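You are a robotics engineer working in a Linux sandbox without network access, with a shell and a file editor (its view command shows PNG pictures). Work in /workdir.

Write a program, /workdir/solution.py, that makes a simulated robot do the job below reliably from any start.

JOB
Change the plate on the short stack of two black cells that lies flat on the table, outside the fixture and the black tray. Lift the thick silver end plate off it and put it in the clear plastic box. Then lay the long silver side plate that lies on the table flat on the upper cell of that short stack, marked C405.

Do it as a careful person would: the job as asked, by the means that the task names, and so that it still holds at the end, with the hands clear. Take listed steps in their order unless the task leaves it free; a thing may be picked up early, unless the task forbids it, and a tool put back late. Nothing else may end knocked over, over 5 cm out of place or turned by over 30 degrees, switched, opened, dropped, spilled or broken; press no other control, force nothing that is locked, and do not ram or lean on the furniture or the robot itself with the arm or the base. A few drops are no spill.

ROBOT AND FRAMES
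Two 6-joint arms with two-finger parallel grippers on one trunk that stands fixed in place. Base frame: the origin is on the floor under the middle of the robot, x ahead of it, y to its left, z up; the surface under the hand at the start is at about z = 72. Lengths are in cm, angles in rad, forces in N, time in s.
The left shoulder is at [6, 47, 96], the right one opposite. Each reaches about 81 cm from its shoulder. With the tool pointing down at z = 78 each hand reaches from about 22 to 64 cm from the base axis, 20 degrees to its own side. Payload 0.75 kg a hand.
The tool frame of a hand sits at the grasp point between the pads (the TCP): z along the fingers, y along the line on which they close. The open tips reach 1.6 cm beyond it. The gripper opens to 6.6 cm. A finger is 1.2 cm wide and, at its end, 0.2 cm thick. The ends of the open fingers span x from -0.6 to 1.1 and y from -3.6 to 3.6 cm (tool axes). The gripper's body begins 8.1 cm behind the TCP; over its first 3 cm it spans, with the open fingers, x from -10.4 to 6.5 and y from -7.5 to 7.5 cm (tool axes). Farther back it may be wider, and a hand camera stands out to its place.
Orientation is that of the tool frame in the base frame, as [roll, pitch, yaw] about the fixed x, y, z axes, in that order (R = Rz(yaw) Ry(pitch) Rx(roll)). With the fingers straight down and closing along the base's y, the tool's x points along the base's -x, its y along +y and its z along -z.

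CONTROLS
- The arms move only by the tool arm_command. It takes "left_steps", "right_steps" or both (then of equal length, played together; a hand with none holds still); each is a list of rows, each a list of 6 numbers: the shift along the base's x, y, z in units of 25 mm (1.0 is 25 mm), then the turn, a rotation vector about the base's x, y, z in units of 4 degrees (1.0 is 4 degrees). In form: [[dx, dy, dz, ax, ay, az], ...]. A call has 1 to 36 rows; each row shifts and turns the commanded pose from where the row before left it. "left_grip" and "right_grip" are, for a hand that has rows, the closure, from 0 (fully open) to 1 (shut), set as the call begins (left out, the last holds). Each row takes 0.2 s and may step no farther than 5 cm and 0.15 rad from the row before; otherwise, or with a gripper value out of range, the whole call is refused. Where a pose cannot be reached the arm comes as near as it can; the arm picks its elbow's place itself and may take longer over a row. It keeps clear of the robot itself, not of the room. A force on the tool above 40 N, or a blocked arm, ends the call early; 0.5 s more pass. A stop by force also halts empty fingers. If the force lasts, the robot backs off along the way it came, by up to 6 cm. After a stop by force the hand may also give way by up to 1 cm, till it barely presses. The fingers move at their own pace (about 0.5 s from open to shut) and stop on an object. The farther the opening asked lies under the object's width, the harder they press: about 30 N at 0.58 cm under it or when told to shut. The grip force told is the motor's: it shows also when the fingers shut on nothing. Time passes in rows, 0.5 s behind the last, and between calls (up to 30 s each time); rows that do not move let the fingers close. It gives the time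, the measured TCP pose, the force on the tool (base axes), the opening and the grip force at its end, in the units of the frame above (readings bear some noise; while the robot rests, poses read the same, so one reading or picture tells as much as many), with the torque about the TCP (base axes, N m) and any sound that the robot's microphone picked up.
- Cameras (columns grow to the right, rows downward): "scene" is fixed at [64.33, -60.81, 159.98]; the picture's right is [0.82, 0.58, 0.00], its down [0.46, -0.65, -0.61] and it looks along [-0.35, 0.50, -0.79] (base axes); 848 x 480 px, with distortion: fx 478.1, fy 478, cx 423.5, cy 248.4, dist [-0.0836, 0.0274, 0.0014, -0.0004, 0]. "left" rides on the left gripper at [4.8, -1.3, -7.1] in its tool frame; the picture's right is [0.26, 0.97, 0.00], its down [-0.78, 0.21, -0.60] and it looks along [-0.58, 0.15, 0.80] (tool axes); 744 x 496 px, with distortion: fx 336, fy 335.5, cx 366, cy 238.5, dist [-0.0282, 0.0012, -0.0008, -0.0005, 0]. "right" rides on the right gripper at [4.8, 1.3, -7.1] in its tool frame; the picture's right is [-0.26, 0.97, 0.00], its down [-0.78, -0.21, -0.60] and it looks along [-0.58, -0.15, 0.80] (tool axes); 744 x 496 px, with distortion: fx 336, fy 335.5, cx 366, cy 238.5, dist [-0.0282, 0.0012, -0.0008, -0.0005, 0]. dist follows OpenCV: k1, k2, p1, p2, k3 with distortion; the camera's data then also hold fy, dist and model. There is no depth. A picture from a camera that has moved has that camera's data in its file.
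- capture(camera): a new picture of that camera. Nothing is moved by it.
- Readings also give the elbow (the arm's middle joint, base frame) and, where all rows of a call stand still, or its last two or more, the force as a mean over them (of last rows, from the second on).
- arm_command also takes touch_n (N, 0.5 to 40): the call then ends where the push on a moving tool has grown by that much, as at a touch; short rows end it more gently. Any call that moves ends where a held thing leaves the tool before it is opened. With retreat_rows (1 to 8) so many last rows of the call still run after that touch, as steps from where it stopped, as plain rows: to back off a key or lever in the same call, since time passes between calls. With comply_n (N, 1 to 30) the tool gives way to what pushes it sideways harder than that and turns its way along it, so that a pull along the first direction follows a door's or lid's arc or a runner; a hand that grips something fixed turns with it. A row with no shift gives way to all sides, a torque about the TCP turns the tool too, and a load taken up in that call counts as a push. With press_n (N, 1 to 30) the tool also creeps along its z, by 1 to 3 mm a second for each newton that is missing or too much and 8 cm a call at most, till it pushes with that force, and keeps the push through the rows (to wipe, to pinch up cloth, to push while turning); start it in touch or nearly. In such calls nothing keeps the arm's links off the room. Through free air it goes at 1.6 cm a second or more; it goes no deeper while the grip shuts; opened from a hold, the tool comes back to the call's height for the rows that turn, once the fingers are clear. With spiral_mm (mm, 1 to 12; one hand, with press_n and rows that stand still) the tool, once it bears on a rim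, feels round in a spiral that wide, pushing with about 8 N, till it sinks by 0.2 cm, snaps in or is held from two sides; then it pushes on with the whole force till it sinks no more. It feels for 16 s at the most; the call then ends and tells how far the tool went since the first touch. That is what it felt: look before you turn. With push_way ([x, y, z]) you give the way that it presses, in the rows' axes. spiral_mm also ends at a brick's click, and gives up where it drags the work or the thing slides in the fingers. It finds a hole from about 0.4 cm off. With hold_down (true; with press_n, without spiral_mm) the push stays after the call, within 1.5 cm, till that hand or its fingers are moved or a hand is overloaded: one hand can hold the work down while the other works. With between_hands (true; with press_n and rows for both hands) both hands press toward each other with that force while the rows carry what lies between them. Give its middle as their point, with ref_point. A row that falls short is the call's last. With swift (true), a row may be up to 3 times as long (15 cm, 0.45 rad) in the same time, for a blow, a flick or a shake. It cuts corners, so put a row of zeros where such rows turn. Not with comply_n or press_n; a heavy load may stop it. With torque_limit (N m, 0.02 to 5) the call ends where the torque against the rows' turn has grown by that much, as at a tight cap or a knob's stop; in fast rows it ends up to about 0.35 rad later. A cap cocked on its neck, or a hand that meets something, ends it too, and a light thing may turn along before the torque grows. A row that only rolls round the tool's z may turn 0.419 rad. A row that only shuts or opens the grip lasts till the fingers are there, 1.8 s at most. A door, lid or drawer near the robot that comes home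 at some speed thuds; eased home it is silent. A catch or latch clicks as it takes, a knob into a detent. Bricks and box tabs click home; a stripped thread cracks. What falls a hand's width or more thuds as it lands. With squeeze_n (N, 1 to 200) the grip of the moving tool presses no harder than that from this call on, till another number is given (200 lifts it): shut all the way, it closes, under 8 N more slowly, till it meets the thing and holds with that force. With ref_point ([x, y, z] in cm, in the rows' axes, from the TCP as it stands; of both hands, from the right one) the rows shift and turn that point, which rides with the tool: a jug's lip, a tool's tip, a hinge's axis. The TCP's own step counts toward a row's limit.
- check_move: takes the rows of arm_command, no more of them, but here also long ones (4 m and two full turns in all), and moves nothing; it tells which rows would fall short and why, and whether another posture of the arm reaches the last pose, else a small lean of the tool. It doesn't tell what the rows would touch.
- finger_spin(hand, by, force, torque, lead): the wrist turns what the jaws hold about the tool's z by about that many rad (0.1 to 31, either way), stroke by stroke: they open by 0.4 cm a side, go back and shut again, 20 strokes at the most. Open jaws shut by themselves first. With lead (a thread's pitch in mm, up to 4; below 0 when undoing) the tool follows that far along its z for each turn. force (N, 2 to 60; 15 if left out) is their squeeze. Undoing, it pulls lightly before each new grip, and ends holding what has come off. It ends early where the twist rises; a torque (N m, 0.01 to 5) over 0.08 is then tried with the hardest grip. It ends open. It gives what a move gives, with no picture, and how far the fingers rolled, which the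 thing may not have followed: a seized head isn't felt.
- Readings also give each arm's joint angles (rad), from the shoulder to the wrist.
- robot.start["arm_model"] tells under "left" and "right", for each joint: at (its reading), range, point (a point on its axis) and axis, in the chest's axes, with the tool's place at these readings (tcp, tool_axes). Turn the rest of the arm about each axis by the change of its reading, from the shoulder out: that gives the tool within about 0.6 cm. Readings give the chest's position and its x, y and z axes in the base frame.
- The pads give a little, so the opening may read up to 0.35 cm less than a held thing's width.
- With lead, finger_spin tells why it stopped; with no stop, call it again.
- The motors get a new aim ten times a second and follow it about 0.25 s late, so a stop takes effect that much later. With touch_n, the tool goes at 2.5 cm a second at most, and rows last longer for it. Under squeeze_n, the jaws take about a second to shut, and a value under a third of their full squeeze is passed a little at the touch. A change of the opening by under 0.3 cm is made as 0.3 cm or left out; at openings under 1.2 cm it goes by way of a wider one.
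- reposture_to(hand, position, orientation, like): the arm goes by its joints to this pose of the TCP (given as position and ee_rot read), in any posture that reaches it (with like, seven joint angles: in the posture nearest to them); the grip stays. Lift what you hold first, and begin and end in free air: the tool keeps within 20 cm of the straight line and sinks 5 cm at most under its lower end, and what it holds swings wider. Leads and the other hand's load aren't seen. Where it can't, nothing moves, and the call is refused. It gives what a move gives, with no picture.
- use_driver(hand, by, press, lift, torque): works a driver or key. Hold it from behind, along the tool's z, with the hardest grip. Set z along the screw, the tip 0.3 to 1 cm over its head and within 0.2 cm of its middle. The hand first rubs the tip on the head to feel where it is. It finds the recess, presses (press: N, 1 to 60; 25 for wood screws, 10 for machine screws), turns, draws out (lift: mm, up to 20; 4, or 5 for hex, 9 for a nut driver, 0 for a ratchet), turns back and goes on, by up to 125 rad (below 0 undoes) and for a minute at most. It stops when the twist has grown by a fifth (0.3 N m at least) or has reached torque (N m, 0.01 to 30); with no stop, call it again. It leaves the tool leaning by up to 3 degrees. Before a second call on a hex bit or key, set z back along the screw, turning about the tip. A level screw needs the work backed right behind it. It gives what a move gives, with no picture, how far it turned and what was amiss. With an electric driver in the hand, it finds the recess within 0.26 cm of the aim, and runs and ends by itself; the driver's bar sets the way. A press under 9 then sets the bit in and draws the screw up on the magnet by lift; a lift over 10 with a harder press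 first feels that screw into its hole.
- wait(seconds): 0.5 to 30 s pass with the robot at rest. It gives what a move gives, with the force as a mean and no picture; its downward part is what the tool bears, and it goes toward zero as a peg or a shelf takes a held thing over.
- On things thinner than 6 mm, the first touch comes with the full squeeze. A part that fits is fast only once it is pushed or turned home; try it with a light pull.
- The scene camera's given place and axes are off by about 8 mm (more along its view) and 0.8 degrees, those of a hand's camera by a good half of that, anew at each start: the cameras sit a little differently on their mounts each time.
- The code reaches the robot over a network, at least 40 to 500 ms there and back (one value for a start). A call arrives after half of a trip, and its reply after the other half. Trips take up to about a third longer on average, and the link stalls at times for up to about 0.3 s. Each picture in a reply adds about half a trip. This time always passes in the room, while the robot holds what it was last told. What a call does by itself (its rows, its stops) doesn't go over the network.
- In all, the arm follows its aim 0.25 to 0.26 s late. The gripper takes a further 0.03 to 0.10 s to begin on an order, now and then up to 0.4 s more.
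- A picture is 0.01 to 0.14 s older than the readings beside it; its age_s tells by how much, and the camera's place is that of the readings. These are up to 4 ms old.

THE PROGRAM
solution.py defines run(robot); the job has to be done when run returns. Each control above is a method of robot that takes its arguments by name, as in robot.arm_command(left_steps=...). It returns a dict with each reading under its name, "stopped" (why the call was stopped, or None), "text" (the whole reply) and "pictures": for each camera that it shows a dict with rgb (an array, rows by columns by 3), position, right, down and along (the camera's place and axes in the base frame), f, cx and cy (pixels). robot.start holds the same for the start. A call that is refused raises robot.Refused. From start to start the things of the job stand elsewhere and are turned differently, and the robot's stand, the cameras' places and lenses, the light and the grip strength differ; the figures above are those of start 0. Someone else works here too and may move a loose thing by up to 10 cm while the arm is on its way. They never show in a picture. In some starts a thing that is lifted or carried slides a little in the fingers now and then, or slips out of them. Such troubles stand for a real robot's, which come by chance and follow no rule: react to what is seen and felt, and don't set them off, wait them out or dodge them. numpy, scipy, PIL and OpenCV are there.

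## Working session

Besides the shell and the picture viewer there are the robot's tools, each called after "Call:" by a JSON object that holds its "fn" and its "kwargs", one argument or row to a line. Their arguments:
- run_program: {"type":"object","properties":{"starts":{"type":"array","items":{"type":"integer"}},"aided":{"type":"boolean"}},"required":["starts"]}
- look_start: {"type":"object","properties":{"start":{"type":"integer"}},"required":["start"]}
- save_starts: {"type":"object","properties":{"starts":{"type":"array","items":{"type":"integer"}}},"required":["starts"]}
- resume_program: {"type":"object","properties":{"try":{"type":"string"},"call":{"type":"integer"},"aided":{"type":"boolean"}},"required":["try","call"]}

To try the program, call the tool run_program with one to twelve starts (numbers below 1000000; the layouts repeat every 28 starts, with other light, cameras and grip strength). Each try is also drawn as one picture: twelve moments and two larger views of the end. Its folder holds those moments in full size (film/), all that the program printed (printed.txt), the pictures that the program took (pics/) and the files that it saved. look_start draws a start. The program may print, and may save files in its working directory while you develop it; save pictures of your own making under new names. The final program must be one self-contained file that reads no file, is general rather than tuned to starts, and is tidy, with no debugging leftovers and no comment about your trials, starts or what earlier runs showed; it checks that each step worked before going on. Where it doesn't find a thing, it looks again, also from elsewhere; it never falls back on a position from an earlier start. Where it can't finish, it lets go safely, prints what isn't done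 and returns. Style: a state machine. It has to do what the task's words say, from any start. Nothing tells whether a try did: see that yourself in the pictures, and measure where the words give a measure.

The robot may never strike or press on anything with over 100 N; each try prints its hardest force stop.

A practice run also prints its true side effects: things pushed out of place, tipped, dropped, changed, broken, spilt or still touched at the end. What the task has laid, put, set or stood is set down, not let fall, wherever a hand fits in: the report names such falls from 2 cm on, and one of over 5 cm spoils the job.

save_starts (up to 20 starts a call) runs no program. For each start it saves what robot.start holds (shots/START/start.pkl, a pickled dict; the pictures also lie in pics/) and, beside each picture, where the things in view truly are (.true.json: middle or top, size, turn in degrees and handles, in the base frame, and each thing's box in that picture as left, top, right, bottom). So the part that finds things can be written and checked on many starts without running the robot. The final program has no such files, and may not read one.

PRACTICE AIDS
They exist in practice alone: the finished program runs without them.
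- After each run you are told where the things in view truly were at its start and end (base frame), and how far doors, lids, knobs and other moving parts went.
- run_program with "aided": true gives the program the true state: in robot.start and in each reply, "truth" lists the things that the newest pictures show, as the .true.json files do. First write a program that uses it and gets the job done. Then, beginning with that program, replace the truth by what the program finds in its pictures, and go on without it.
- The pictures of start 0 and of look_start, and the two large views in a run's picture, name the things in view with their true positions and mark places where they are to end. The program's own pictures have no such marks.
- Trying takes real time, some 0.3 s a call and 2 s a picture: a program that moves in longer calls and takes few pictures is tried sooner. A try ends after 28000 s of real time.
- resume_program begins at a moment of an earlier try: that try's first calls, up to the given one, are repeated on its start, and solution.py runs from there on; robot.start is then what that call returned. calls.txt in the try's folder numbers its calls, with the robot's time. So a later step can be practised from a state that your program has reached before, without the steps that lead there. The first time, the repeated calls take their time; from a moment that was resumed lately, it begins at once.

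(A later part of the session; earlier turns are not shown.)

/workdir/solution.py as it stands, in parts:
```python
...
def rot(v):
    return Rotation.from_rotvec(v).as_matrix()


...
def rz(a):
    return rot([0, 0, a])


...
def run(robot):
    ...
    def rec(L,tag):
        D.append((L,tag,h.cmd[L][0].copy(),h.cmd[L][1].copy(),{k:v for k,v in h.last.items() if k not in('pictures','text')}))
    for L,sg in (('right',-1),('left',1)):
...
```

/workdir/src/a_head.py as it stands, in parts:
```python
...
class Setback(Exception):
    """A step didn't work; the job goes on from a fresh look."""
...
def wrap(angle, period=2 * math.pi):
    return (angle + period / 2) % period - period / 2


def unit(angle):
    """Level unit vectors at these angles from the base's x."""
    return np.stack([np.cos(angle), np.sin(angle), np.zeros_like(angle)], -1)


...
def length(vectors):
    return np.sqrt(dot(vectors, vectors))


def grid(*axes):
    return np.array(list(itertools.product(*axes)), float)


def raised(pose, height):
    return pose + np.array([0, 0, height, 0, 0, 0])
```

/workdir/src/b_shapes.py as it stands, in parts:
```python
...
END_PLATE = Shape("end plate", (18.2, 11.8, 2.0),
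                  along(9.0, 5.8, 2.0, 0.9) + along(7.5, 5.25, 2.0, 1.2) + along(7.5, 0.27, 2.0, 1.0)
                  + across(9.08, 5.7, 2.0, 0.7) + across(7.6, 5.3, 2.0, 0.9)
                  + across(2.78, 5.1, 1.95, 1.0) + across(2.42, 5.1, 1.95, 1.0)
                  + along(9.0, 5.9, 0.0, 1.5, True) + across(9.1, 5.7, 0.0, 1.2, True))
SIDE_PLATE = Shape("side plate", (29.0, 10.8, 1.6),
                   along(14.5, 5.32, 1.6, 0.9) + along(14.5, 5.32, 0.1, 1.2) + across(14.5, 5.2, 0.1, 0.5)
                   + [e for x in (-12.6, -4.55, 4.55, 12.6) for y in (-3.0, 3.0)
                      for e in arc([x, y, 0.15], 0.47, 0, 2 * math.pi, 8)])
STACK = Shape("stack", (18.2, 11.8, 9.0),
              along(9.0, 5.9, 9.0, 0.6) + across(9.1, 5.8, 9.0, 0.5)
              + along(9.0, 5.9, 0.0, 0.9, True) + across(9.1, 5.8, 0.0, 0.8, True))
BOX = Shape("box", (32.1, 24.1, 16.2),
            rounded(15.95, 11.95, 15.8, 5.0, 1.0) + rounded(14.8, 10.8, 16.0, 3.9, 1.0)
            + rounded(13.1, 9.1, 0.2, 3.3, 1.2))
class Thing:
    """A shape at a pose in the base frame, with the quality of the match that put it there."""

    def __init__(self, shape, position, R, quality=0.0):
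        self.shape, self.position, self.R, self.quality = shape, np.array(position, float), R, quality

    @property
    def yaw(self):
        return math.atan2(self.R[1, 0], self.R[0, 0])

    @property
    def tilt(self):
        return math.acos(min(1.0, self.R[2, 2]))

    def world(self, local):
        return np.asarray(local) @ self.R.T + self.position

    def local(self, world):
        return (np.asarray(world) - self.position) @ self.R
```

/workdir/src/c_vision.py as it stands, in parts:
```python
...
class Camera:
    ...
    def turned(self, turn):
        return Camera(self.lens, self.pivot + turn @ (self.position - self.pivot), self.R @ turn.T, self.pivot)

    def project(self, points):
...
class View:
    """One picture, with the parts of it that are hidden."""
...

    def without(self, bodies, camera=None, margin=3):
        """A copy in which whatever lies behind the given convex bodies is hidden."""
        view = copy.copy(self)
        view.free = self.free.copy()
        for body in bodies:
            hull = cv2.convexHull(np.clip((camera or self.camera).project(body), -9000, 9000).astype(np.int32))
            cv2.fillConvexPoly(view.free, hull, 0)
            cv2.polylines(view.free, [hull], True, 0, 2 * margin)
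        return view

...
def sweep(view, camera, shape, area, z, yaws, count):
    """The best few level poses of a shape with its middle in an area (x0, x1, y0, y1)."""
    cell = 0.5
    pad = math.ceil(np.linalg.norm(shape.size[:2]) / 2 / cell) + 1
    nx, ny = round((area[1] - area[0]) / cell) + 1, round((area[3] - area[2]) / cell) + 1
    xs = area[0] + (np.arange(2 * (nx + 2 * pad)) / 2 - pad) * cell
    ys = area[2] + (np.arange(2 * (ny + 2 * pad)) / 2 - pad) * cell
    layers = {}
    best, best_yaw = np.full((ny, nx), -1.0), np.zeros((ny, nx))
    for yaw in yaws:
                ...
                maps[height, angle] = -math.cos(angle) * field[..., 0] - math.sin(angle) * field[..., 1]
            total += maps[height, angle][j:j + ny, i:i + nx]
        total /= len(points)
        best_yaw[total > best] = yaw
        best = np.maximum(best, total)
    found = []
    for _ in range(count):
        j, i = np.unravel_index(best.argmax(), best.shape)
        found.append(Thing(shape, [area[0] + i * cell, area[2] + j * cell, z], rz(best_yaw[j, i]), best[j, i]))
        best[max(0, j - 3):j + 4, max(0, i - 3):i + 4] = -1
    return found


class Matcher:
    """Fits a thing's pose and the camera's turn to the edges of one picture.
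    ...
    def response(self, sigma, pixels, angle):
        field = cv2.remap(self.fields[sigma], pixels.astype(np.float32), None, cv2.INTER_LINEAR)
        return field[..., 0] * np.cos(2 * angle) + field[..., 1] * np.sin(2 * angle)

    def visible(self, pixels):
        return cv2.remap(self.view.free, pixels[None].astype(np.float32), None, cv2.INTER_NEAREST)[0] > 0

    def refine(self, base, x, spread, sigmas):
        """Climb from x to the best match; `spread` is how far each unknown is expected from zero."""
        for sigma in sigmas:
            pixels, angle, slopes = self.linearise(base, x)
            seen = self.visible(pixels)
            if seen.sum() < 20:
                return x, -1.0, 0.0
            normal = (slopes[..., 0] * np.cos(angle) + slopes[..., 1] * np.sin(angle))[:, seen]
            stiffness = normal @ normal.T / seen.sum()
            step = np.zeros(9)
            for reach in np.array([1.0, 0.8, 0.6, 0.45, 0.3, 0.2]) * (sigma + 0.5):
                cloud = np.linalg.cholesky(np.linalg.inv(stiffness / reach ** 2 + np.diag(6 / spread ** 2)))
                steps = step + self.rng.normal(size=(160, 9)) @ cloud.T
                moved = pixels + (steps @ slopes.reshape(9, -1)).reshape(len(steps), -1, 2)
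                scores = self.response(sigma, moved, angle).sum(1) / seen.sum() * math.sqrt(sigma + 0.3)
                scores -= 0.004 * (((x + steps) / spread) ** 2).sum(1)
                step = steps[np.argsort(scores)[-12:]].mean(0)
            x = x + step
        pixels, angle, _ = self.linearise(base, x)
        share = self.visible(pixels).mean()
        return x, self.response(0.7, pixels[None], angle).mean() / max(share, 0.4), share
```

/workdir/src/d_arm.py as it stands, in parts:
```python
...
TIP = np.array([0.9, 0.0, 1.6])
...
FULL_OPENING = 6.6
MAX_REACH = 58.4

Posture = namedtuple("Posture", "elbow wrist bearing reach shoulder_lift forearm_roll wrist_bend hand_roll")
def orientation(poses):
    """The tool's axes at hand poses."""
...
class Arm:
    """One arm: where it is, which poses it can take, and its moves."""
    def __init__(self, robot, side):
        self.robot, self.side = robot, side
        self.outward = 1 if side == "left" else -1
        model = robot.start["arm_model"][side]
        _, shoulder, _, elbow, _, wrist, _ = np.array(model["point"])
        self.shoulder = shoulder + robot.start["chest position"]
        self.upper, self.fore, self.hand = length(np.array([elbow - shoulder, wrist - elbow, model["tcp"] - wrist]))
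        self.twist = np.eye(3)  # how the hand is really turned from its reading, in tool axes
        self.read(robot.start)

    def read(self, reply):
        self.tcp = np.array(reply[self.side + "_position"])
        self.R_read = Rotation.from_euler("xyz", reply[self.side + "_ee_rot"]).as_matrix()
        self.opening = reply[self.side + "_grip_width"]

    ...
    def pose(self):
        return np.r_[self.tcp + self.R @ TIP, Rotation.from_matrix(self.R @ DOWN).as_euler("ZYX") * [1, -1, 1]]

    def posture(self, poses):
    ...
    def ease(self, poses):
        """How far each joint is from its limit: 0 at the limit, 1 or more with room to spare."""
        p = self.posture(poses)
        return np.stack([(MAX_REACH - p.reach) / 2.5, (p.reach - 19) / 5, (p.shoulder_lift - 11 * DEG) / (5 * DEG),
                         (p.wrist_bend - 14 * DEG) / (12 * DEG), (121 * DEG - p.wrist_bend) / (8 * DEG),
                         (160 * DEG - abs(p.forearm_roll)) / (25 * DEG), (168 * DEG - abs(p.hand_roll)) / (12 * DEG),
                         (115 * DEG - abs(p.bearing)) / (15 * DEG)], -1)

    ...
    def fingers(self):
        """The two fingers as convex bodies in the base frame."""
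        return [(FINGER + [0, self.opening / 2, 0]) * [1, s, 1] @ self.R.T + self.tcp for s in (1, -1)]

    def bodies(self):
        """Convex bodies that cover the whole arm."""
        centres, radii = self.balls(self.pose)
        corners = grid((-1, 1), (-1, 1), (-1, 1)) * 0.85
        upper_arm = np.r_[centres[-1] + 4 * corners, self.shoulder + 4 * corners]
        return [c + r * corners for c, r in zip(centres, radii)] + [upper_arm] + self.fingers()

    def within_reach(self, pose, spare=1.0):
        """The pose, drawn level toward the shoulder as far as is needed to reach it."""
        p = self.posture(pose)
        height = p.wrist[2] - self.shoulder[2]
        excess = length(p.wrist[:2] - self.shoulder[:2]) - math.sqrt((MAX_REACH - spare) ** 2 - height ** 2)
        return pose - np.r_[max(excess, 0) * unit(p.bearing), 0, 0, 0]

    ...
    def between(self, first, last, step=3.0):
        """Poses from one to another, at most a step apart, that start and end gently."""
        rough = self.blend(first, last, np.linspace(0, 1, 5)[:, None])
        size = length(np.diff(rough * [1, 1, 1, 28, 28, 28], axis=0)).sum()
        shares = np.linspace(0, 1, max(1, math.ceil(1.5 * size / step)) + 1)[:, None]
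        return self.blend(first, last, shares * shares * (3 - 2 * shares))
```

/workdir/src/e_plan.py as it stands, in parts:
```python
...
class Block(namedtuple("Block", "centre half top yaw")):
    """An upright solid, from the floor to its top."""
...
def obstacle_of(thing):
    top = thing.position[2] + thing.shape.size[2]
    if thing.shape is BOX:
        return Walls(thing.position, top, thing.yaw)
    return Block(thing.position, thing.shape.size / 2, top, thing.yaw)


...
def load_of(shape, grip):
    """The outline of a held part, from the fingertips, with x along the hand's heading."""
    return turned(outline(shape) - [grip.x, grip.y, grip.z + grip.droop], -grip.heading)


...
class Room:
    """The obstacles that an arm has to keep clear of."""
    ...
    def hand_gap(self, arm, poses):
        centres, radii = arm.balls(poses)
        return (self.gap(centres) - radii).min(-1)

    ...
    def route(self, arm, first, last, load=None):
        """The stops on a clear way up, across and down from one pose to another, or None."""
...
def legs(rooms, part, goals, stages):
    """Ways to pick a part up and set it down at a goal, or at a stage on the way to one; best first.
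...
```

```bash
cd /workdir && cat >> src/d_arm.py <<'EOF'
    def send(self, rows):
        """Play rows; tells why the robot stopped them, if it did."""
        for i in range(0, len(rows), 36):
            try:
                reply = self.robot.arm_command(**{self.side + "_steps": rows[i:i + 36].tolist(), self.side + "_grip": self.closure})
            except self.robot.Refused as refusal:
                raise Setback(f"a move was refused: {refusal}")
            self.read(reply)
            if self.loaded and self.opening < EMPTY:
                self.loaded = False
                raise Setback("the part slipped out of the fingers")
            if reply["stopped"]:
                return reply["stopped"]
        return None

    def follow(self, *stops):
        """Go through poses, starting from the measured one, so that the joints' sag is made up for."""
        for _ in range(3):
            way = [self.pose, *stops]
            poses = np.concatenate([way[:1]] + [self.between(a, b, 2.2 if self.loaded else 3.5)[1:] for a, b in zip(way, way[1:])])
            R = orientation(poses)
            shifts = np.diff(poses[:, :3] - R @ TIP, axis=0)
            turns = Rotation.from_matrix(R[1:] @ np.swapaxes(R[:-1], 1, 2)).as_rotvec()
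            stopped = self.send(np.c_[shifts / 2.5, turns / (4 * DEG)])
            if not stopped:
                return
        raise Setback(f"the {self.side} arm was stopped: {stopped}")

    def move(self, pose, tolerance=1.0):
        """Go to a pose and correct until the hand is there; being a little high does no harm."""
        for _ in range(6):
            self.follow(pose)
            error = self.pose - pose
            error[3] = wrap(error[3])
            if length(error[:2]) < tolerance and -0.4 - tolerance / 2 < error[2] < 1 + 2 * tolerance \
                    and length(error[3:]) < (1 + 3 * tolerance) * DEG:
                return

    def lower(self, pose, push):
        """Go down toward a pose until the hand bears on something; tells how far above it that was."""
        sinking, lost = False, 0.0
        for _ in range(20):
            before = self.pose
            step = np.clip(before[2] - pose[2] - 1.0, 0.7, 2.5)
            aim = before if sinking and lost else pose
            self.follow(np.r_[aim[:2], before[2] - step, aim[3:]])
            sunk, above = before[2] - self.pose[2], self.pose[2] - pose[2]
            sinking = sinking or sunk > step / 2
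            lost = 0.0 if sunk > step / 2 else lost + step - sunk
            if above < -1.2 or lost > (push if above < 0.6 else 2.0 if sinking else 3.5):
                break
        return above

    def grip(self, opening):
        """Set the fingers' opening and wait for them."""
        self.loaded = False
        self.closure = 1 - opening / FULL_OPENING
        self.send(np.zeros((4, 6)))

EOF
python3 - <<'EOF'
p='/workdir/src/d_arm.py'; s=open(p).read()
s=s.replace("MAX_REACH = 58.4\n","EMPTY = 0.07  # shut fingers read less than this with nothing between them\nMAX_REACH = 58.4\n")
s=s.replace("        self.read(robot.start)\n","        self.closure, self.loaded = 0.0, False\n        self.read(robot.start)\n")
open(p,'w').write(s)
p='/workdir/src/b_shapes.py'; s=open(p).read()
s=s.lstrip('\n')
s=s.replace('''    """A shape at a pose in the base frame, with the quality of the match that put it there."""

    def __init__(self, shape, position, R, quality=0.0):
        self.shape, self.position, self.R, self.quality = shape, np.array(position, float), R, quality
''','''    """A shape at a pose in the base frame."""

    def __init__(self, shape, position, R):
        self.shape, self.position, self.R = shape, np.array(position, float), R
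''')
open(p,'w').write(s)
p='/workdir/src/c_vision.py'; s=open(p).read()
s=s.replace('''found.append(Thing(shape, [area[0] + i * cell, area[2] + j * cell, z], rz(best_yaw[j, i]), best[j, i]))''','''found.append((best[j, i], Thing(shape, [area[0] + i * cell, area[2] + j * cell, z], rz(best_yaw[j, i]))))''')
s=s.replace('''"""The best few level poses of a shape with its middle in an area (x0, x1, y0, y1)."""''','''"""The best few level poses of a shape with its middle in an area (x0, x1, y0, y1), with their scores."""''')
s+='''Match = namedtuple("Match", "thing turn quality")


def fit(view, guesses, slack):
    """The best match that can be reached from guesses (thing, camera's tilt); the camera may be tilted by slack."""
    matcher, matches = Matcher(view), []
    spread = np.array([3, 3, 0.5, 1e-4, 1e-4, 0.15, slack + 1e-4, slack + 1e-4, 1e-4])
    for guess, tilt in guesses:
        x, quality = matcher.refine(guess, np.r_[np.zeros(6), tilt], spread, (5.0, 3.0, 3.0, 1.5, 1.5, 0.7, 0.7) if slack else (1.5, 0.7, 0.7))
        thing = matcher.pose(guess, x)[0]
        thing.position[2] = guess.position[2]
        matches.append(Match(thing, rot(x[6:]), quality))
    return max(matches, key=lambda match: match.quality)


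def search(view, shape, area, levels, yaws, slack):
    """The best match of a shape that lies level in an area, at one of the given heights."""
    tilts = grid((-1, 0, 1), (-1, 0, 1), [0]) * slack if slack else np.zeros((1, 3))
    found = [(score, thing, tilt) for tilt in tilts for z in levels
             for score, thing in sweep(view, view.camera.turned(rot(tilt)), shape, area, z, yaws, 1 if slack else 4)]
    return fit(view, [guess[1:] for guess in sorted(found, key=lambda guess: -guess[0])[:4]], slack)


def around(thing, distance):
    x, y, _ = thing.position
    return x - distance, x + distance, y - distance, y + distance


def red_button(view, area, z):
    """Where a round red button lies in an area, if one is seen there."""
    cell = 0.25
    xs, ys = np.arange(area[0], area[1], cell), np.arange(area[2], area[3], cell)
    pixels = view.camera.project(np.stack(np.broadcast_arrays(xs[None, :], ys[:, None], z), -1)).astype(np.float32)
    r, g, b = cv2.remap(view.rgb, pixels, None, cv2.INTER_LINEAR).astype(float).transpose(2, 0, 1)
    red = (r > 1.5 * np.maximum(g, b) + 10) & (abs(g - b) < 0.25 * r)
    _, _, stats, centres = cv2.connectedComponentsWithStats(red.astype(np.uint8))
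    for (_, _, width, height, count), (i, j) in sorted(zip(stats[1:], centres[1:]), key=lambda blob: -blob[0][4]):
        if 4 < count * cell ** 2 < 30 and max(width, height) * cell < 8:
            return np.array([area[0] + i * cell, area[2] + j * cell, z])
    return None


'''
s=s.replace("return x, -1.0, 0.0","return x, -1.0").replace("""        share = self.visible(pixels).mean()
        return x, self.response(0.7, pixels[None], angle).mean() / max(share, 0.4), share""","""        return x, self.response(0.7, pixels[None], angle).mean() / max(self.visible(pixels).mean(), 0.4)""")
s=s.replace("def without(self, bodies, camera=None, margin=3):","def without(self, bodies, margin=3):").replace("(camera or self.camera).project","self.camera.project")
open(p,'w').write(s)
EOF
cat > src/f_job.py <<'EOF'
# ---------------------------------------------------------------- the job

STACK_TOP = TABLE + STACK.size[2]
BOX_FLOOR = TABLE + 0.25
ALL_YAWS = np.arange(0, 180, 3) * DEG
NEAR_YAWS = np.arange(-12, 13, 3) * DEG
WORK_AREA = (22, 74, -48, 48)
CONSOLE_AREA = (30, 75, 25, 62)
BUTTON_TOP = TABLE + 8
LOOKOUTS = {END_PLATE: [(54, -3), (44, -22), (44, 18)], STACK: [(54, -3), (50, -15), (50, 12)],
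            BOX: [(40, -26), (42, -8), (45, -40)], SIDE_PLATE: [(46, 22), (54, 0), (50, 38), (42, -15)]}
GOOD = 0.42
ATTEMPTS = 8


def spots_on(thing, rows):
    """Rows of (x, y, z, yaw, cost) in a thing's frame, as spots in the base frame."""
    rows = np.array(rows)
    return np.c_[thing.world(rows[:, :3]), rows[:, 3] + thing.yaw, rows[:, 4]]


def offset(thing, other):
    """How far a thing is from another, seen from above, and by how much it is turned."""
    return length((thing.position - other.position)[:2]), wrap(thing.yaw - other.yaw, math.pi)


class Job:
    """The state machine. Each state is a method that returns the next one."""

    def __init__(self, robot):
        self.robot = robot
        self.arms = [Arm(robot, "left"), Arm(robot, "right")]
        self.things = {}
        self.button = None
        self.scene_shift = np.zeros(3)
        self.from_scene = set()
        self.anchored = False
        self.shape = self.leg = None
        self.setbacks = 0

    def run(self):
        state = self.survey
        while state:
            try:
                state = state()
            except Setback as setback:
                print(f"Setback: {setback}.")
                self.setbacks += 1
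                state = self.recover

    # ---- seeing

    def scene_view(self):
        view = View(self.robot.capture(camera="scene")["pictures"]["scene"])
        view.camera.position += self.scene_shift
        return view.without([body for arm in self.arms for body in arm.bodies()], 4)

    def hand_view(self, arm):
        view = View(self.robot.capture(camera=arm.side)["pictures"][arm.side], arm.tcp)
        view.camera = view.camera.turned(arm.R @ arm.R_read.T)
        return view.without(arm.fingers(), 14)

    def view_toward(self, x, y):
        """A picture of a place on the table from the nearer hand, held high over it."""
        arm = self.arms[int(y < -2)]
        span = [x, y] - arm.shoulder[:2]
        bearing = math.atan2(span[1], span[0])
        tip = arm.shoulder + max(length(span) - 19, 26) * unit(bearing)
        self.travel(arm, arm.within_reach(np.array([tip[0], tip[1], TABLE + 27, bearing, -12 * DEG, 0]), 3))
        return self.hand_view(arm)

    def match(self, view, shape, slack):
        """Look for a shape where it was last known, then wherever it could be."""
        known = self.things.get(shape)
        if shape is STACK:
            plates = [self.things[s] for s in (END_PLATE, SIDE_PLATE) if s in self.things]
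            view = view.without([plate.world(plate.shape.corners) for plate in plates], 1)
            known = known or self.things[END_PLATE]
            return search(view, shape, around(known, 6), [TABLE], ALL_YAWS, slack)
        if known:
            near = search(view, shape, around(known, 4), known.position[2:], known.yaw + NEAR_YAWS, slack)
            if near.quality > GOOD:
                return near
        return search(view, shape, WORK_AREA, [TABLE] if shape is BOX else [TABLE, STACK_TOP], ALL_YAWS, slack)

    def find(self, shape, scene):
        """Find a shape in the scene picture or, failing that, with the hand cameras."""
        match = self.match(scene, shape, 0)
        self.from_scene.add(shape)
        for place in [match.thing.position[:2]] + LOOKOUTS[shape]:
            if match.quality > GOOD:
                break
            self.from_scene.discard(shape)
            match = self.match(self.view_toward(*place), shape, 3 * DEG)
        if match.quality <= GOOD:
            raise Setback(f"the {shape.name} isn't to be seen")
        self.things[shape] = match.thing

    def inspect(self, arm, close):
        """Measure the part with the hand's camera, and with it how the hand is really turned."""
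        known, view = self.things[self.shape], self.hand_view(arm)
        if close:
            match = fit(view, [(known, np.zeros(3))], 1.5 * DEG)
        else:
            match = self.match(view, self.shape, 3 * DEG)
        if match.quality < (0.3 if close else GOOD):
            raise Setback(f"the {self.shape.name} isn't where it was")
        thing, turn = match.thing, match.turn
        distance, yaw = offset(thing, known)
        if self.shape in self.from_scene and distance < 4.5 and abs(yaw) < 10 * DEG:
            turn = rz(-yaw) @ turn
            thing = Thing(thing.shape, arm.tcp + rz(-yaw) @ (thing.position - arm.tcp), rz(-yaw) @ thing.R)
        arm.twist = arm.R_read.T @ turn @ arm.R
        self.things[self.shape] = thing
        self.from_scene.discard(self.shape)

    def anchor(self):
        """Correct the scene camera's place by a part that a hand has just measured."""
        part = self.things[self.shape]
        match = search(self.scene_view(), part.shape, around(part, 4), part.position[2:], part.yaw + NEAR_YAWS, 0)
        if match.quality > GOOD:
            shift = part.position - match.thing.position
            self.scene_shift += shift
            for shape in self.from_scene:
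                self.things[shape].position += shift
            self.anchored = True

    # ---- moving

    def room(self, arm, without=None):
        obstacles = [TABLE_TOP, PLATFORM, TRUNK, Block((13, -28 * arm.outward), (9, 20), 200, 0)]
        obstacles += [obstacle_of(thing) for shape, thing in self.things.items() if shape is not without]
        if STACK in self.things:
            middle = self.things[STACK].position
            obstacles += [Block(middle + [51, -23, 0], (30, 40), 200, 0), Block(middle + [44, -42, 0], (30, 40), TABLE + 7, 0)]
        if self.button is not None:
            obstacles += [Block(self.button + [2.5, 11, 0], (8.5, 19), TABLE + 5.5, 0),
                          Block(self.button + [0, 11, 0], (4, 15), BUTTON_TOP + 1.5, 0)]
        return Room(obstacles)

    @staticmethod
    def rest_pose(arm):
        return np.array([13, 24 * arm.outward, TABLE + 32, -75 * DEG * arm.outward, 0, 0])

    def park(self, arm):
        if length(arm.pose[:3] - self.rest_pose(arm)[:3]) > 5:
            self.go(arm, self.rest_pose(arm), 3)

    def go(self, arm, pose, tolerance):
        stops = self.room(arm).route(arm, arm.pose, pose)
        if stops is None:
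            raise Setback(f"the {arm.side} arm has no clear way")
        for stop in stops[:-1]:
            arm.move(stop, 2)
        arm.move(pose, tolerance)

    def travel(self, arm, pose, tolerance=2):
        """Move an empty hand, with the other one out of the way."""
        for other in self.arms:
            if other is not arm:
                self.park(other)
        self.go(arm, pose, tolerance)

    def targets(self):
        """Where the part is to end, and where it may be set down on the way, to be taken anew."""
        stack, turns = self.things[STACK], np.arange(0, 360, 15) * DEG
        if self.shape is END_PLATE:
            goals = spots_on(self.things[BOX], [[x, 0, BOX_FLOOR - TABLE, yaw, (x / 3) ** 2] for x, yaw in grid(range(-2, 3), (0, math.pi))])
            on_stack = spots_on(stack, [[x, y, STACK.size[2], yaw, 1.5 + (x / 7) ** 2 + (y / 3) ** 2]
                                        for x, y, yaw in grid((-4.5, -2.5, 0, 2.5, 4.5), (-1.5, 0, 1.5), turns)])
            return goals, np.r_[on_stack, grid(stack.position[0] - np.arange(12, 26, 4), stack.position[1] + np.arange(-2, 16, 4), [TABLE], turns, [3.5])]
        shifts = (-1.2, -0.6, 0, 0.6, 1.2)
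        goals = spots_on(stack, [[x, y, STACK.size[2], yaw * DEG + half, (yaw / 18) ** 2 + x * x + y * y]
                                 for x, y, yaw, half in grid(shifts, shifts, range(-40, 41, 5), (0, math.pi))])
        return goals, grid(stack.position[0] - np.arange(0, 22, 5), stack.position[1] + np.arange(16, 33, 5), [TABLE], turns, [3])

    def plan(self):
        """Choose the arm, the grip and the place for the part's next move."""
        part, rooms = self.things[self.shape], {arm: self.room(arm, self.shape) for arm in self.arms}
        options = legs(rooms, part, *self.targets())
        if self.leg:
            options.sort(key=lambda leg: leg.cost - 1.0 * self.alike(leg))
        for leg in options[:15]:
            if self.carry_route(leg, leg.pick) is not None:
                self.leg = leg
                return
        raise Setback(f"there is no safe way to move the {self.shape.name}")

    def alike(self, leg):
        """Whether a leg starts much as the current one does."""
        change = leg.pick - self.leg.pick
        return leg.arm is self.leg.arm and length(change[:2]) < 4.5 and abs(wrap(change[3])) < 16 * DEG and abs(change[4]) < 11 * DEG

    def carry_route(self, leg, pose):
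        first, last = (leg.arm.within_reach(raised(p, h + leg.grip.droop), 0.3) for p, h in ((pose, 1.5), (leg.place, 4)))
        stops = self.room(leg.arm, self.shape).route(leg.arm, first, last, load_of(self.shape, leg.grip))
        return stops and [first] + stops

    def standoff(self, arm, pose):
        """A pose above and behind another, from which the hand's camera sees what lies there."""
        room = self.room(arm)
        poses = np.array([arm.within_reach(raised(pose, height) - np.r_[back * unit(pose[3]), 0, 0, 0])
                          for height, back in grid((10, 13, 16, 20), (4, 0))])
        able = (room.hand_gap(arm, poses) > 4.5) & (arm.ease(poses).min(-1) > 0.1)
        return poses[able.argmax() if able.any() else -1]

    # ---- what is done

    def boxed(self):
        inside = self.things[BOX].local(self.things[END_PLATE].position)
        return abs(inside[0]) < 9 and abs(inside[1]) < 6 and inside[2] < 3

    def laid(self):
        plate = self.things[SIDE_PLATE]
        return offset(plate, self.things[STACK])[0] < 2.2 and abs(plate.position[2] - STACK_TOP) < 1

    # ---- states

    def survey(self):
        for arm in self.arms:
            self.park(arm)
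        scene = self.scene_view()
        for shape in (END_PLATE, BOX, SIDE_PLATE, STACK):
            self.find(shape, scene)
        if self.button is None:
            self.button = red_button(scene, CONSOLE_AREA, BUTTON_TOP)
        if self.button is None:
            self.button = red_button(self.view_toward(52, 44), CONSOLE_AREA, BUTTON_TOP)
        return self.choose

    def choose(self):
        self.shape = END_PLATE if not self.boxed() else SIDE_PLATE if not self.laid() else None
        if self.shape is None:
            return self.finish
        self.leg = None
        self.plan()
        return self.approach

    def approach(self):
        for _ in range(4):
            leg = self.leg
            self.travel(leg.arm, self.standoff(leg.arm, leg.pick), 1)
            self.inspect(leg.arm, close=False)
            if not self.anchored:
                self.anchor()
            self.plan()
            if self.alike(leg):
                return self.grasp
        raise Setback(f"the {self.shape.name} can't be approached")

    def grasp(self):
        arm, grip, pick = self.leg.arm, self.leg.grip, self.leg.pick
        part = self.things[self.shape]
        inner = part.local(pick[:3]), pick[3] - part.yaw
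        for _ in range(3):
            arm.move(raised(pick, 4), 0.5)
            self.inspect(arm, close=True)
            part, before = self.things[self.shape], pick
            pick = np.r_[part.world(inner[0]), part.yaw + inner[1], pick[4:]]
            if length(pick[:2] - before[:2]) < 1.0:
                break
        arm.grip(3.3)
        arm.move(raised(pick, 2.6), 0.25)
        if arm.lower(pick, 0.35) > 0.7:
            raise Setback("the fingers landed on something")
        arm.grip(0)
        if not EMPTY < arm.opening < 1.0:
            raise Setback(f"the fingers missed the {self.shape.name}")
        arm.loaded = True
        return self.carry

    def carry(self):
        arm = self.leg.arm
        stops = self.carry_route(self.leg, np.r_[arm.pose[:3], self.leg.pick[3:]])
        if stops is None:
            raise Setback("there is no clear way for the part")
        for stop in stops:
            arm.move(stop, 0.8)
        return self.set_down

    def set_down(self):
        arm, grip, place = self.leg.arm, self.leg.grip, self.leg.place
        if arm.lower(place, 1.5 if self.shape is END_PLATE else 0.5) > 1.8:
            raise Setback(f"the {self.shape.name} met something on the way down")
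        yaw = place[3] - grip.heading
        self.things[self.shape] = Thing(self.shape, place[:3] - turned(np.array(grip[:3]), yaw), rz(yaw))
        self.let_go(arm)
        return self.survey

    def let_go(self, arm):
        arm.grip(arm.opening + 1.4)
        arm.move(arm.within_reach(raised(arm.pose, 4), 0.2), 0.8)
        arm.grip(FULL_OPENING)

    def recover(self):
        for arm in self.arms:
            if arm.closure > 0:
                self.let_go(arm)
        return self.survey if self.setbacks < ATTEMPTS else self.give_up

    def finish(self):
        for arm in self.arms:
            self.park(arm)
        print("Done: the end plate is in the box and the side plate lies on the stack.")

    def give_up(self):
        print("Not done.")


def run(robot):
    Job(robot).run()
EOF
cat > dev/diag.py <<'EOF'


# ======== diagnostics (development only)
import pickle, time, traceback
np.set_printoptions(suppress=True, precision=2, linewidth=200)
LOG = []; TRUE = {}; CUR = {}
USE_TRUTH = False
def truth_things(tl):
    T = {}
    for t in tl or []:
        p = np.array([*t['centre'][:2], t['foot_top_z'][0]]); R = rz(np.radians(t['yaw'])); th = None
        if t['name'] == 'end plate': th = Thing(END_PLATE, p, R)
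        if t['name'] == 'side plate': th = Thing(SIDE_PLATE, p, R)
        if t['name'] == 'reject box': th = Thing(BOX, p, R)
        if t['name'] == 'battery cell' and t['centre'][2] > 76: th = Thing(STACK, [p[0], p[1] - 0.2, 72], R)
        if th: th.raw = t; T[th.shape] = th
    return T
class Spy:
    def __init__(s, r): s.r = r; s.start = r.start; s.Refused = r.Refused; s.t = 0; s.n = 0; s.pics = 0; TRUE.update(truth_things(r.start.get('truth')))
    def arm_command(s, **k):
        r = s.r.arm_command(**k); s.t = r['t']; s.n += 1
        if r['stopped']: print('   STOP', s.n, r['stopped'])
        extra = [l for l in r['text'].split('\n') if 'sound' in l.lower() or 'heard' in l.lower()]
        if extra: print('   SOUND', s.n, extra)
        side = 'left' if 'left_steps' in k else 'right'
        LOG.append(('cmd', side, np.sum(k[side + '_steps'], 0), len(k[side + '_steps']), {a: b for a, b in r.items() if a.startswith(side) or a in ('t', 'stopped')}))
        return r
    def capture(s, camera):
        r = s.r.capture(camera=camera); s.n += 1; s.pics += 1; TRUE.update(truth_things(r.get('truth')))
        job = CUR['job']; pic = dict(r['pictures'][camera]); pic['rgb'] = cv2.imencode('.png', pic['rgb'])[1]
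        LOG.append(('pic', camera, pic, r.get('truth'), [(a.tcp, a.R_read, a.twist, a.opening) for a in job.arms], CUR.get('state'),
                    {sh.name: (t.position.copy(), t.yaw) for sh, t in job.things.items()}, job.scene_shift.copy(), job.shape and job.shape.name))
        return r
def terr(th):
    tr = TRUE.get(th.shape)
    if tr is None: return f'at {th.position} {th.yaw / DEG:.0f}'
    return f'err {th.position - tr.position} {wrap(th.yaw - tr.yaw, math.pi) / DEG:.1f}'
def ps(p): return f'{p[:3]} {(np.r_[wrap(p[3]), p[4:]] / DEG).round(1)}'
_fit = fit
def fit(view, guesses, slack):
    m = _fit(view, guesses, slack)
    print(f'    fit#{CUR["spy"].pics} {m.thing.shape.name} q{m.quality:.2f} {terr(m.thing)} tilt{(cv2.Rodrigues(m.turn)[0].ravel()[:2] / DEG).round(1)}')
    return m
def wrapm(cls, name, before=None, after=None):
    f = getattr(cls, name)
    def g(self, *a, **k):
        if before: before(self, *a, **k)
        r = f(self, *a, **k)
        if after: after(self, r, *a, **k)
        return r
    setattr(cls, name, g)
for _n in ('survey', 'choose', 'approach', 'grasp', 'carry', 'set_down', 'recover', 'finish', 'give_up'):
    def _b(self, _n=_n):
        CUR['state'] = _n; print(f'[{_n}] call {self.robot.n} t {self.robot.t:.0f}')
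        if _n == 'set_down' and TRUE and PEEK: peek(self)
    wrapm(Job, _n, _b)
PEEK = True
def peek(job):
    job.robot.capture('scene'); a = job.leg.arm; t = TRUE[job.shape]; g = job.leg.grip
    yaw = a.pose[3] - g.heading; c = a.pose[:3] - turned(np.array(g[:3]), yaw)
    print('    held: centre off', np.array(t.raw['centre']) - c - [0, 0, job.shape.size[2] / 2], 'yaw off %.1f' % (wrap(t.yaw - yaw, math.pi) / DEG), 'tilt', t.raw['tilt'], 'w', a.opening)
def _plan(self, r):
    l = self.leg; print(f'    plan {l.arm.side} c{l.cost:.1f} final={l.final} grip {np.array(l.grip[:3])} pick {ps(l.pick)} place {ps(l.place)} reach {l.arm.posture(np.array([l.pick, l.place])).reach}')
wrapm(Job, 'plan', None, _plan)
wrapm(Job, 'inspect', None, lambda self, r, arm, close: print('    inspect', terr(self.things[self.shape]), 'twist', (cv2.Rodrigues(arm.twist)[0].ravel() / DEG).round(1)))
wrapm(Job, 'anchor', None, lambda self, r: print('    anchor', self.scene_shift, {s.name: terr(t) for s, t in self.things.items()}))
wrapm(Job, 'survey', None, lambda self, r: print('    button', self.button))
def _low(self, r, pose, push):
    e = self.pose - pose; e[3] = wrap(e[3]); print(f'    lowered: off {e[:3]} {(e[3:] / DEG).round(1)}')
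    sh = CUR['job'].shape
    if sh in TRUE and not self.loaded: print('    tip in part', TRUE[sh].local(self.pose[:3]))
wrapm(Arm, 'lower', None, _low)
wrapm(Arm, 'grip', None, lambda self, r, o: o == 0 and print('    shut', self.opening))
def run(robot):
    spy = CUR['spy'] = Spy(robot); job = CUR['job'] = Job(spy); t0 = time.process_time()
    try: job.run()
    except Exception: print(traceback.format_exc())
    print('calls', spy.n, 'pics', spy.pics, 't', spy.t, 'cpu %.0f' % (time.process_time() - t0), 'setbacks', job.setbacks)
    pickle.dump((robot.start['arm_model'], {k: v for k, v in robot.start.items() if k not in ('pictures',)}, LOG), open('log.pkl', 'wb'))
EOF
cat > build.sh <<'EOF'
#!/bin/sh
cd /workdir
if [ "$1" = final ]; then cat src/*.py > solution.py; else cat src/*.py dev/diag.py > solution.py; fi
python3 -c "import solution" && wc -l solution.py
EOF
chmod +x build.sh; ./build.sh
```

```text
1103 solution.py
```

Call:
{"fn": "run_program", "kwargs": {
  "starts": [11],
  "aided": true
}}

```text
start 11: the program ran to its end; ended at 32 s after 13 calls; force stops 0; side effects: none; picture: runs/007_start11/film.png
truly, at the start (base frame, cm): end plate middle [49.8, -3.0, 82.0], turned -90.0 degrees; reject box middle [35.4, -29.0, 80.1], turned -10.0 degrees; side plate middle [34.6, 20.1, 72.8], turned -49.0 degrees; battery cell middle [48.0, -2.8, 78.7], turned 0.0 degrees; battery cell middle [48.0, -2.8, 74.2], turned 0.0 degrees
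truly, at the end (base frame, cm): end plate middle [49.8, -3.0, 82.0], turned -90.0 degrees; reject box middle [35.4, -29.0, 80.1], turned -10.0 degrees; side plate middle [34.6, 20.1, 72.8], turned -49.0 degrees; battery cell middle [48.0, -2.8, 78.7], turned 0.0 degrees; red stop button middle [45.1, 46.8, 79.1], slid to 0.0 (shut 0.0, open 0.8); rear clamp switch middle [45.1, 52.3, 77.7], turned to 0.0 degrees (shut 0.0, open 90.0); front clamp switch middle [45.1, 57.7, 77.7], turned to 0.0 degrees (shut 0.0, open 90.0); side clamp switch middle [45.1, 63.2, 77.7], turned to 0.0 degrees (shut 0.0, open 90.0); blue reset button middle [45.1, 68.6, 77.1], slid to -0.0 (shut 0.0, open 0.4); console power switch middle [45.1, 74.1, 77.7], turned to 90.0 degrees (shut 0.0, open 90.0); torn suction cup middle [61.0, 63.0, 73.5], turned -90.0 degrees
truly, parts that move: side clamp switch turns from 0 (shut) to 90 (open) degrees: 0 at the start, 0 to 0 on the way, 0 at the end; blue reset button slides from 0 (shut) to 4 (open) mm: -0 at the start, -0 to -0 on the way, -0 at the end; console power switch turns from 0 (shut) to 90 (open) degrees: 90 at the start, 90 to 90 on the way, 90 at the end; red stop button slides from 0 (shut) to 8 (open) mm: 0 at the start, 0 to 0 on the way, 0 at the end; rear clamp switch turns from 0 (shut) to 90 (open) degrees: 0 at the start, 0 to 0 on the way, 0 at the end; front clamp switch turns from 0 (shut) to 90 (open) degrees: 0 at the start, 0 to 0 on the way, 0 at the end
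[survey] call 0 t 0
    fit#1 end plate q0.56 err [ 0.16 -0.11  0.  ] 0.2 tilt[0. 0.]
    fit#1 box q0.41 err [ 0.35 -0.75  0.  ] 0.9 tilt[ 0. -0.]
    fit#2 box q0.56 err [ 0.52 -1.17  0.  ] -6.9 tilt[ 0.5 -2.1]
    fit#2 side plate q0.58 err [ 0.18 -0.55  0.  ] 0.4 tilt[-0.  0.]
    fit#2 stack q0.71 err [ 0.26 -0.89  0.  ] 0.3 tilt[-0.  0.]
Traceback (most recent call last):
  File "solution.py", line 1100, in run
    try: job.run()
         ~~~~~~~^^
  File "solution.py", line 758, in run
    state = state()
  File "solution.py", line 1072, in g
    r = f(self, *a, **k)
  File "solution.py", line 1072, in g
    r = f(self, *a, **k)
  File "solution.py", line 941, in survey
    self.button = red_button(self.view_toward(52, 44), CONSOLE_AREA, BUTTON_TOP)
                             ~~~~~~~~~~~~~~~~^^^^^^^^
  File "solution.py", line 783, in view_toward
    return self.hand_view(arm)
           ~~~~~~~~~~~~~~^^^^^
  File "solution.py", line 772, in hand_view
    view = View(self.robot.capture(camera=arm.side)["pictures"][arm.side], arm.tcp)
                ~~~~~~~~~~~~~~~~~~^^^^^^^^^^^^^^^^^
  File "solution.py", line 1053, in capture
    r = s.r.capture(camera=camera); s.n += 1; s.pics += 1; TRUE.update(truth_things(r.get('truth')))
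                                                                       ~~~~~~~~~~~~^^^^^^^^^^^^^^^^
  File "solution.py", line 1035, in truth_things
    p = np.array([*t['centre'][:2], t['foot_top_z'][0]]); R = rz(np.radians(t['yaw'])); th = None
                                    ~^^^^^^^^^^^^^^
KeyError: 'foot_top_z'

calls 13 pics 3 t 31.3 cpu 5 setbacks 0
```

```bash
cd /workdir && python3 - <<'EOF'
p='dev/diag.py'; s=open(p).read()
s=s.replace("    for t in tl or []:\n","    for t in tl or []:\n        if 'foot_top_z' not in t or 'yaw' not in t: continue\n")
open(p,'w').write(s)
EOF
./build.sh
```

```text
1104 solution.py
```

Call:
{"fn": "run_program", "kwargs": {
  "starts": [11],
  "aided": true
}}

```text
start 11: the program ran to its end; ended at 267 s after 130 calls; force stops 6, the hardest at 40 N; side effects: none; picture: runs/008_start11/film.png
truly, at the start (base frame, cm): end plate middle [49.8, -3.0, 82.0], turned -90.0 degrees; reject box middle [35.4, -29.0, 80.1], turned -10.0 degrees; side plate middle [34.6, 20.1, 72.8], turned -49.0 degrees; battery cell middle [48.0, -2.8, 78.7], turned 0.0 degrees; battery cell middle [48.0, -2.8, 74.2], turned 0.0 degrees
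truly, at the end (base frame, cm): end plate middle [35.4, -28.2, 73.4], turned 166.0 degrees; reject box middle [35.4, -29.0, 80.1], turned -10.0 degrees; side plate middle [34.6, 20.1, 72.8], turned -49.0 degrees; battery cell middle [48.0, -2.8, 78.7], turned 0.0 degrees; rear clamp switch middle [45.1, 52.3, 77.7], turned to 0.0 degrees (shut 0.0, open 90.0); battery cell middle [48.0, -2.8, 74.2], turned 0.0 degrees; front clamp switch middle [45.1, 57.7, 77.7], turned to 0.0 degrees (shut 0.0, open 90.0); side clamp switch middle [45.1, 63.2, 77.7], turned to 0.0 degrees (shut 0.0, open 90.0)
truly, parts that move: side clamp switch turns from 0 (shut) to 90 (open) degrees: 0 at the start, 0 to 0 on the way, 0 at the end; blue reset button slides from 0 (shut) to 4 (open) mm: -0 at the start, -0 to -0 on the way, -0 at the end; console power switch turns from 0 (shut) to 90 (open) degrees: 90 at the start, 90 to 90 on the way, 90 at the end; red stop button slides from 0 (shut) to 8 (open) mm: 0 at the start, 0 to 0 on the way, 0 at the end; rear clamp switch turns from 0 (shut) to 90 (open) degrees: 0 at the start, 0 to 0 on the way, 0 at the end; front clamp switch turns from 0 (shut) to 90 (open) degrees: 0 at the start, 0 to 0 on the way, 0 at the end; tall yellow clamp slides from 0 (shut) to 20 (open) mm: 0 at the start, 0 to 0 on the way, 0 at the end; short yellow clamp slides from 0 (shut) to 20 (open) mm: 0 at the start, 0 to 0 on the way, 0 at the end
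 0.  ] -8.0 tilt[-1.3 -0.1]
    fit#20 side plate q0.27 err [ 36.03 -10.88   0.  ] 30.8 tilt[0.5 2.6]
Setback: the side plate isn't where it was.
[recover] call 109 t 214
[survey] call 109 t 214
    fit#21 end plate q0.49 err [-0.91 -2.3  -0.15] 0.7 tilt[ 0. -0.]
    fit#21 box q0.42 err [-0.68 -1.25  0.  ] -0.2 tilt[-0.  0.]
    fit#21 side plate q0.56 err [-1.14 -2.24  0.  ] 0.4 tilt[-0.  0.]
    fit#21 stack q0.73 err [-1.04 -2.52  0.  ] 0.1 tilt[-0.  0.]
    button [46.22 47.07 80.  ]
[choose] call 113 t 224
    plan left c3.1 final=False grip [-0.4  -5.3   0.15] pick [37.71 21.06 72.15] [-48.6   0.    0. ] place [37.19 26.46 72.15] [-75.   0.   0.] reach [41.92 38.1 ]
[approach] call 113 t 224
    fit#22 side plate q0.34 err [ 2.87 -5.95  0.  ] -6.6 tilt[-3.3  4.4]
    fit#22 side plate q0.26 err [30.06 -9.01  0.  ] 30.7 tilt[1. 5.]
Setback: the side plate isn't where it was.
[recover] call 116 t 231
[survey] call 116 t 231
    fit#23 end plate q0.49 err [-0.9  -2.3  -0.15] 0.7 tilt[0. 0.]
    fit#23 box q0.42 err [-0.68 -1.34  0.  ] -0.3 tilt[-0. -0.]
    fit#23 side plate q0.56 err [-1.12 -2.22  0.  ] 0.4 tilt[-0.  0.]
    fit#23 stack q0.73 err [-1.04 -2.54  0.  ] 0.2 tilt[0. 0.]
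    button [46.22 47.07 80.  ]
[choose] call 120 t 241
    plan left c3.1 final=False grip [-0.4  -5.3   0.15] pick [37.72 21.09 72.15] [-48.6   0.    0. ] place [37.19 26.45 72.15] [-75.   0.   0.] reach [41.91 38.1 ]
[approach] call 120 t 241
    fit#24 side plate q0.39 err [ 2.73 -5.44  0.  ] -5.6 tilt[-7.2  1.6]
    fit#24 side plate q0.28 err [ 36.89 -10.82   0.  ] 31.0 tilt[1.1 2.1]
Setback: the side plate isn't where it was.
[recover] call 123 t 249
[survey] call 123 t 249
    fit#25 end plate q0.49 err [-0.89 -2.22 -0.15] 0.7 tilt[ 0. -0.]
    fit#25 box q0.42 err [-0.67 -1.23  0.  ] -0.3 tilt[-0. -0.]
    fit#25 side plate q0.56 err [-1.13 -2.24  0.  ] 0.4 tilt[-0.  0.]
    fit#25 stack q0.73 err [-1.04 -2.54  0.  ] 0.2 tilt[0. 0.]
    button [46.22 47.07 80.  ]
[choose] call 127 t 259
    plan left c3.1 final=False grip [-0.4  -5.3   0.15] pick [37.71 21.06 72.15] [-48.6   0.    0. ] place [37.19 26.44 72.15] [-75.   0.   0.] reach [41.93 38.11]
[approach] call 127 t 259
    fit#26 side plate q0.35 err [ 2.49 -5.48  0.  ] -6.7 tilt[-2.9  5. ]
    fit#26 side plate q0.27 err [ 32.02 -37.89   0.  ] 36.3 tilt[-0.2 -2.8]
Setback: the side plate isn't where it was.
[recover] call 130 t 266
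[give_up] call 130 t 266
Not done.
calls 130 pics 26 t 266.5 cpu 49 setbacks 8
```

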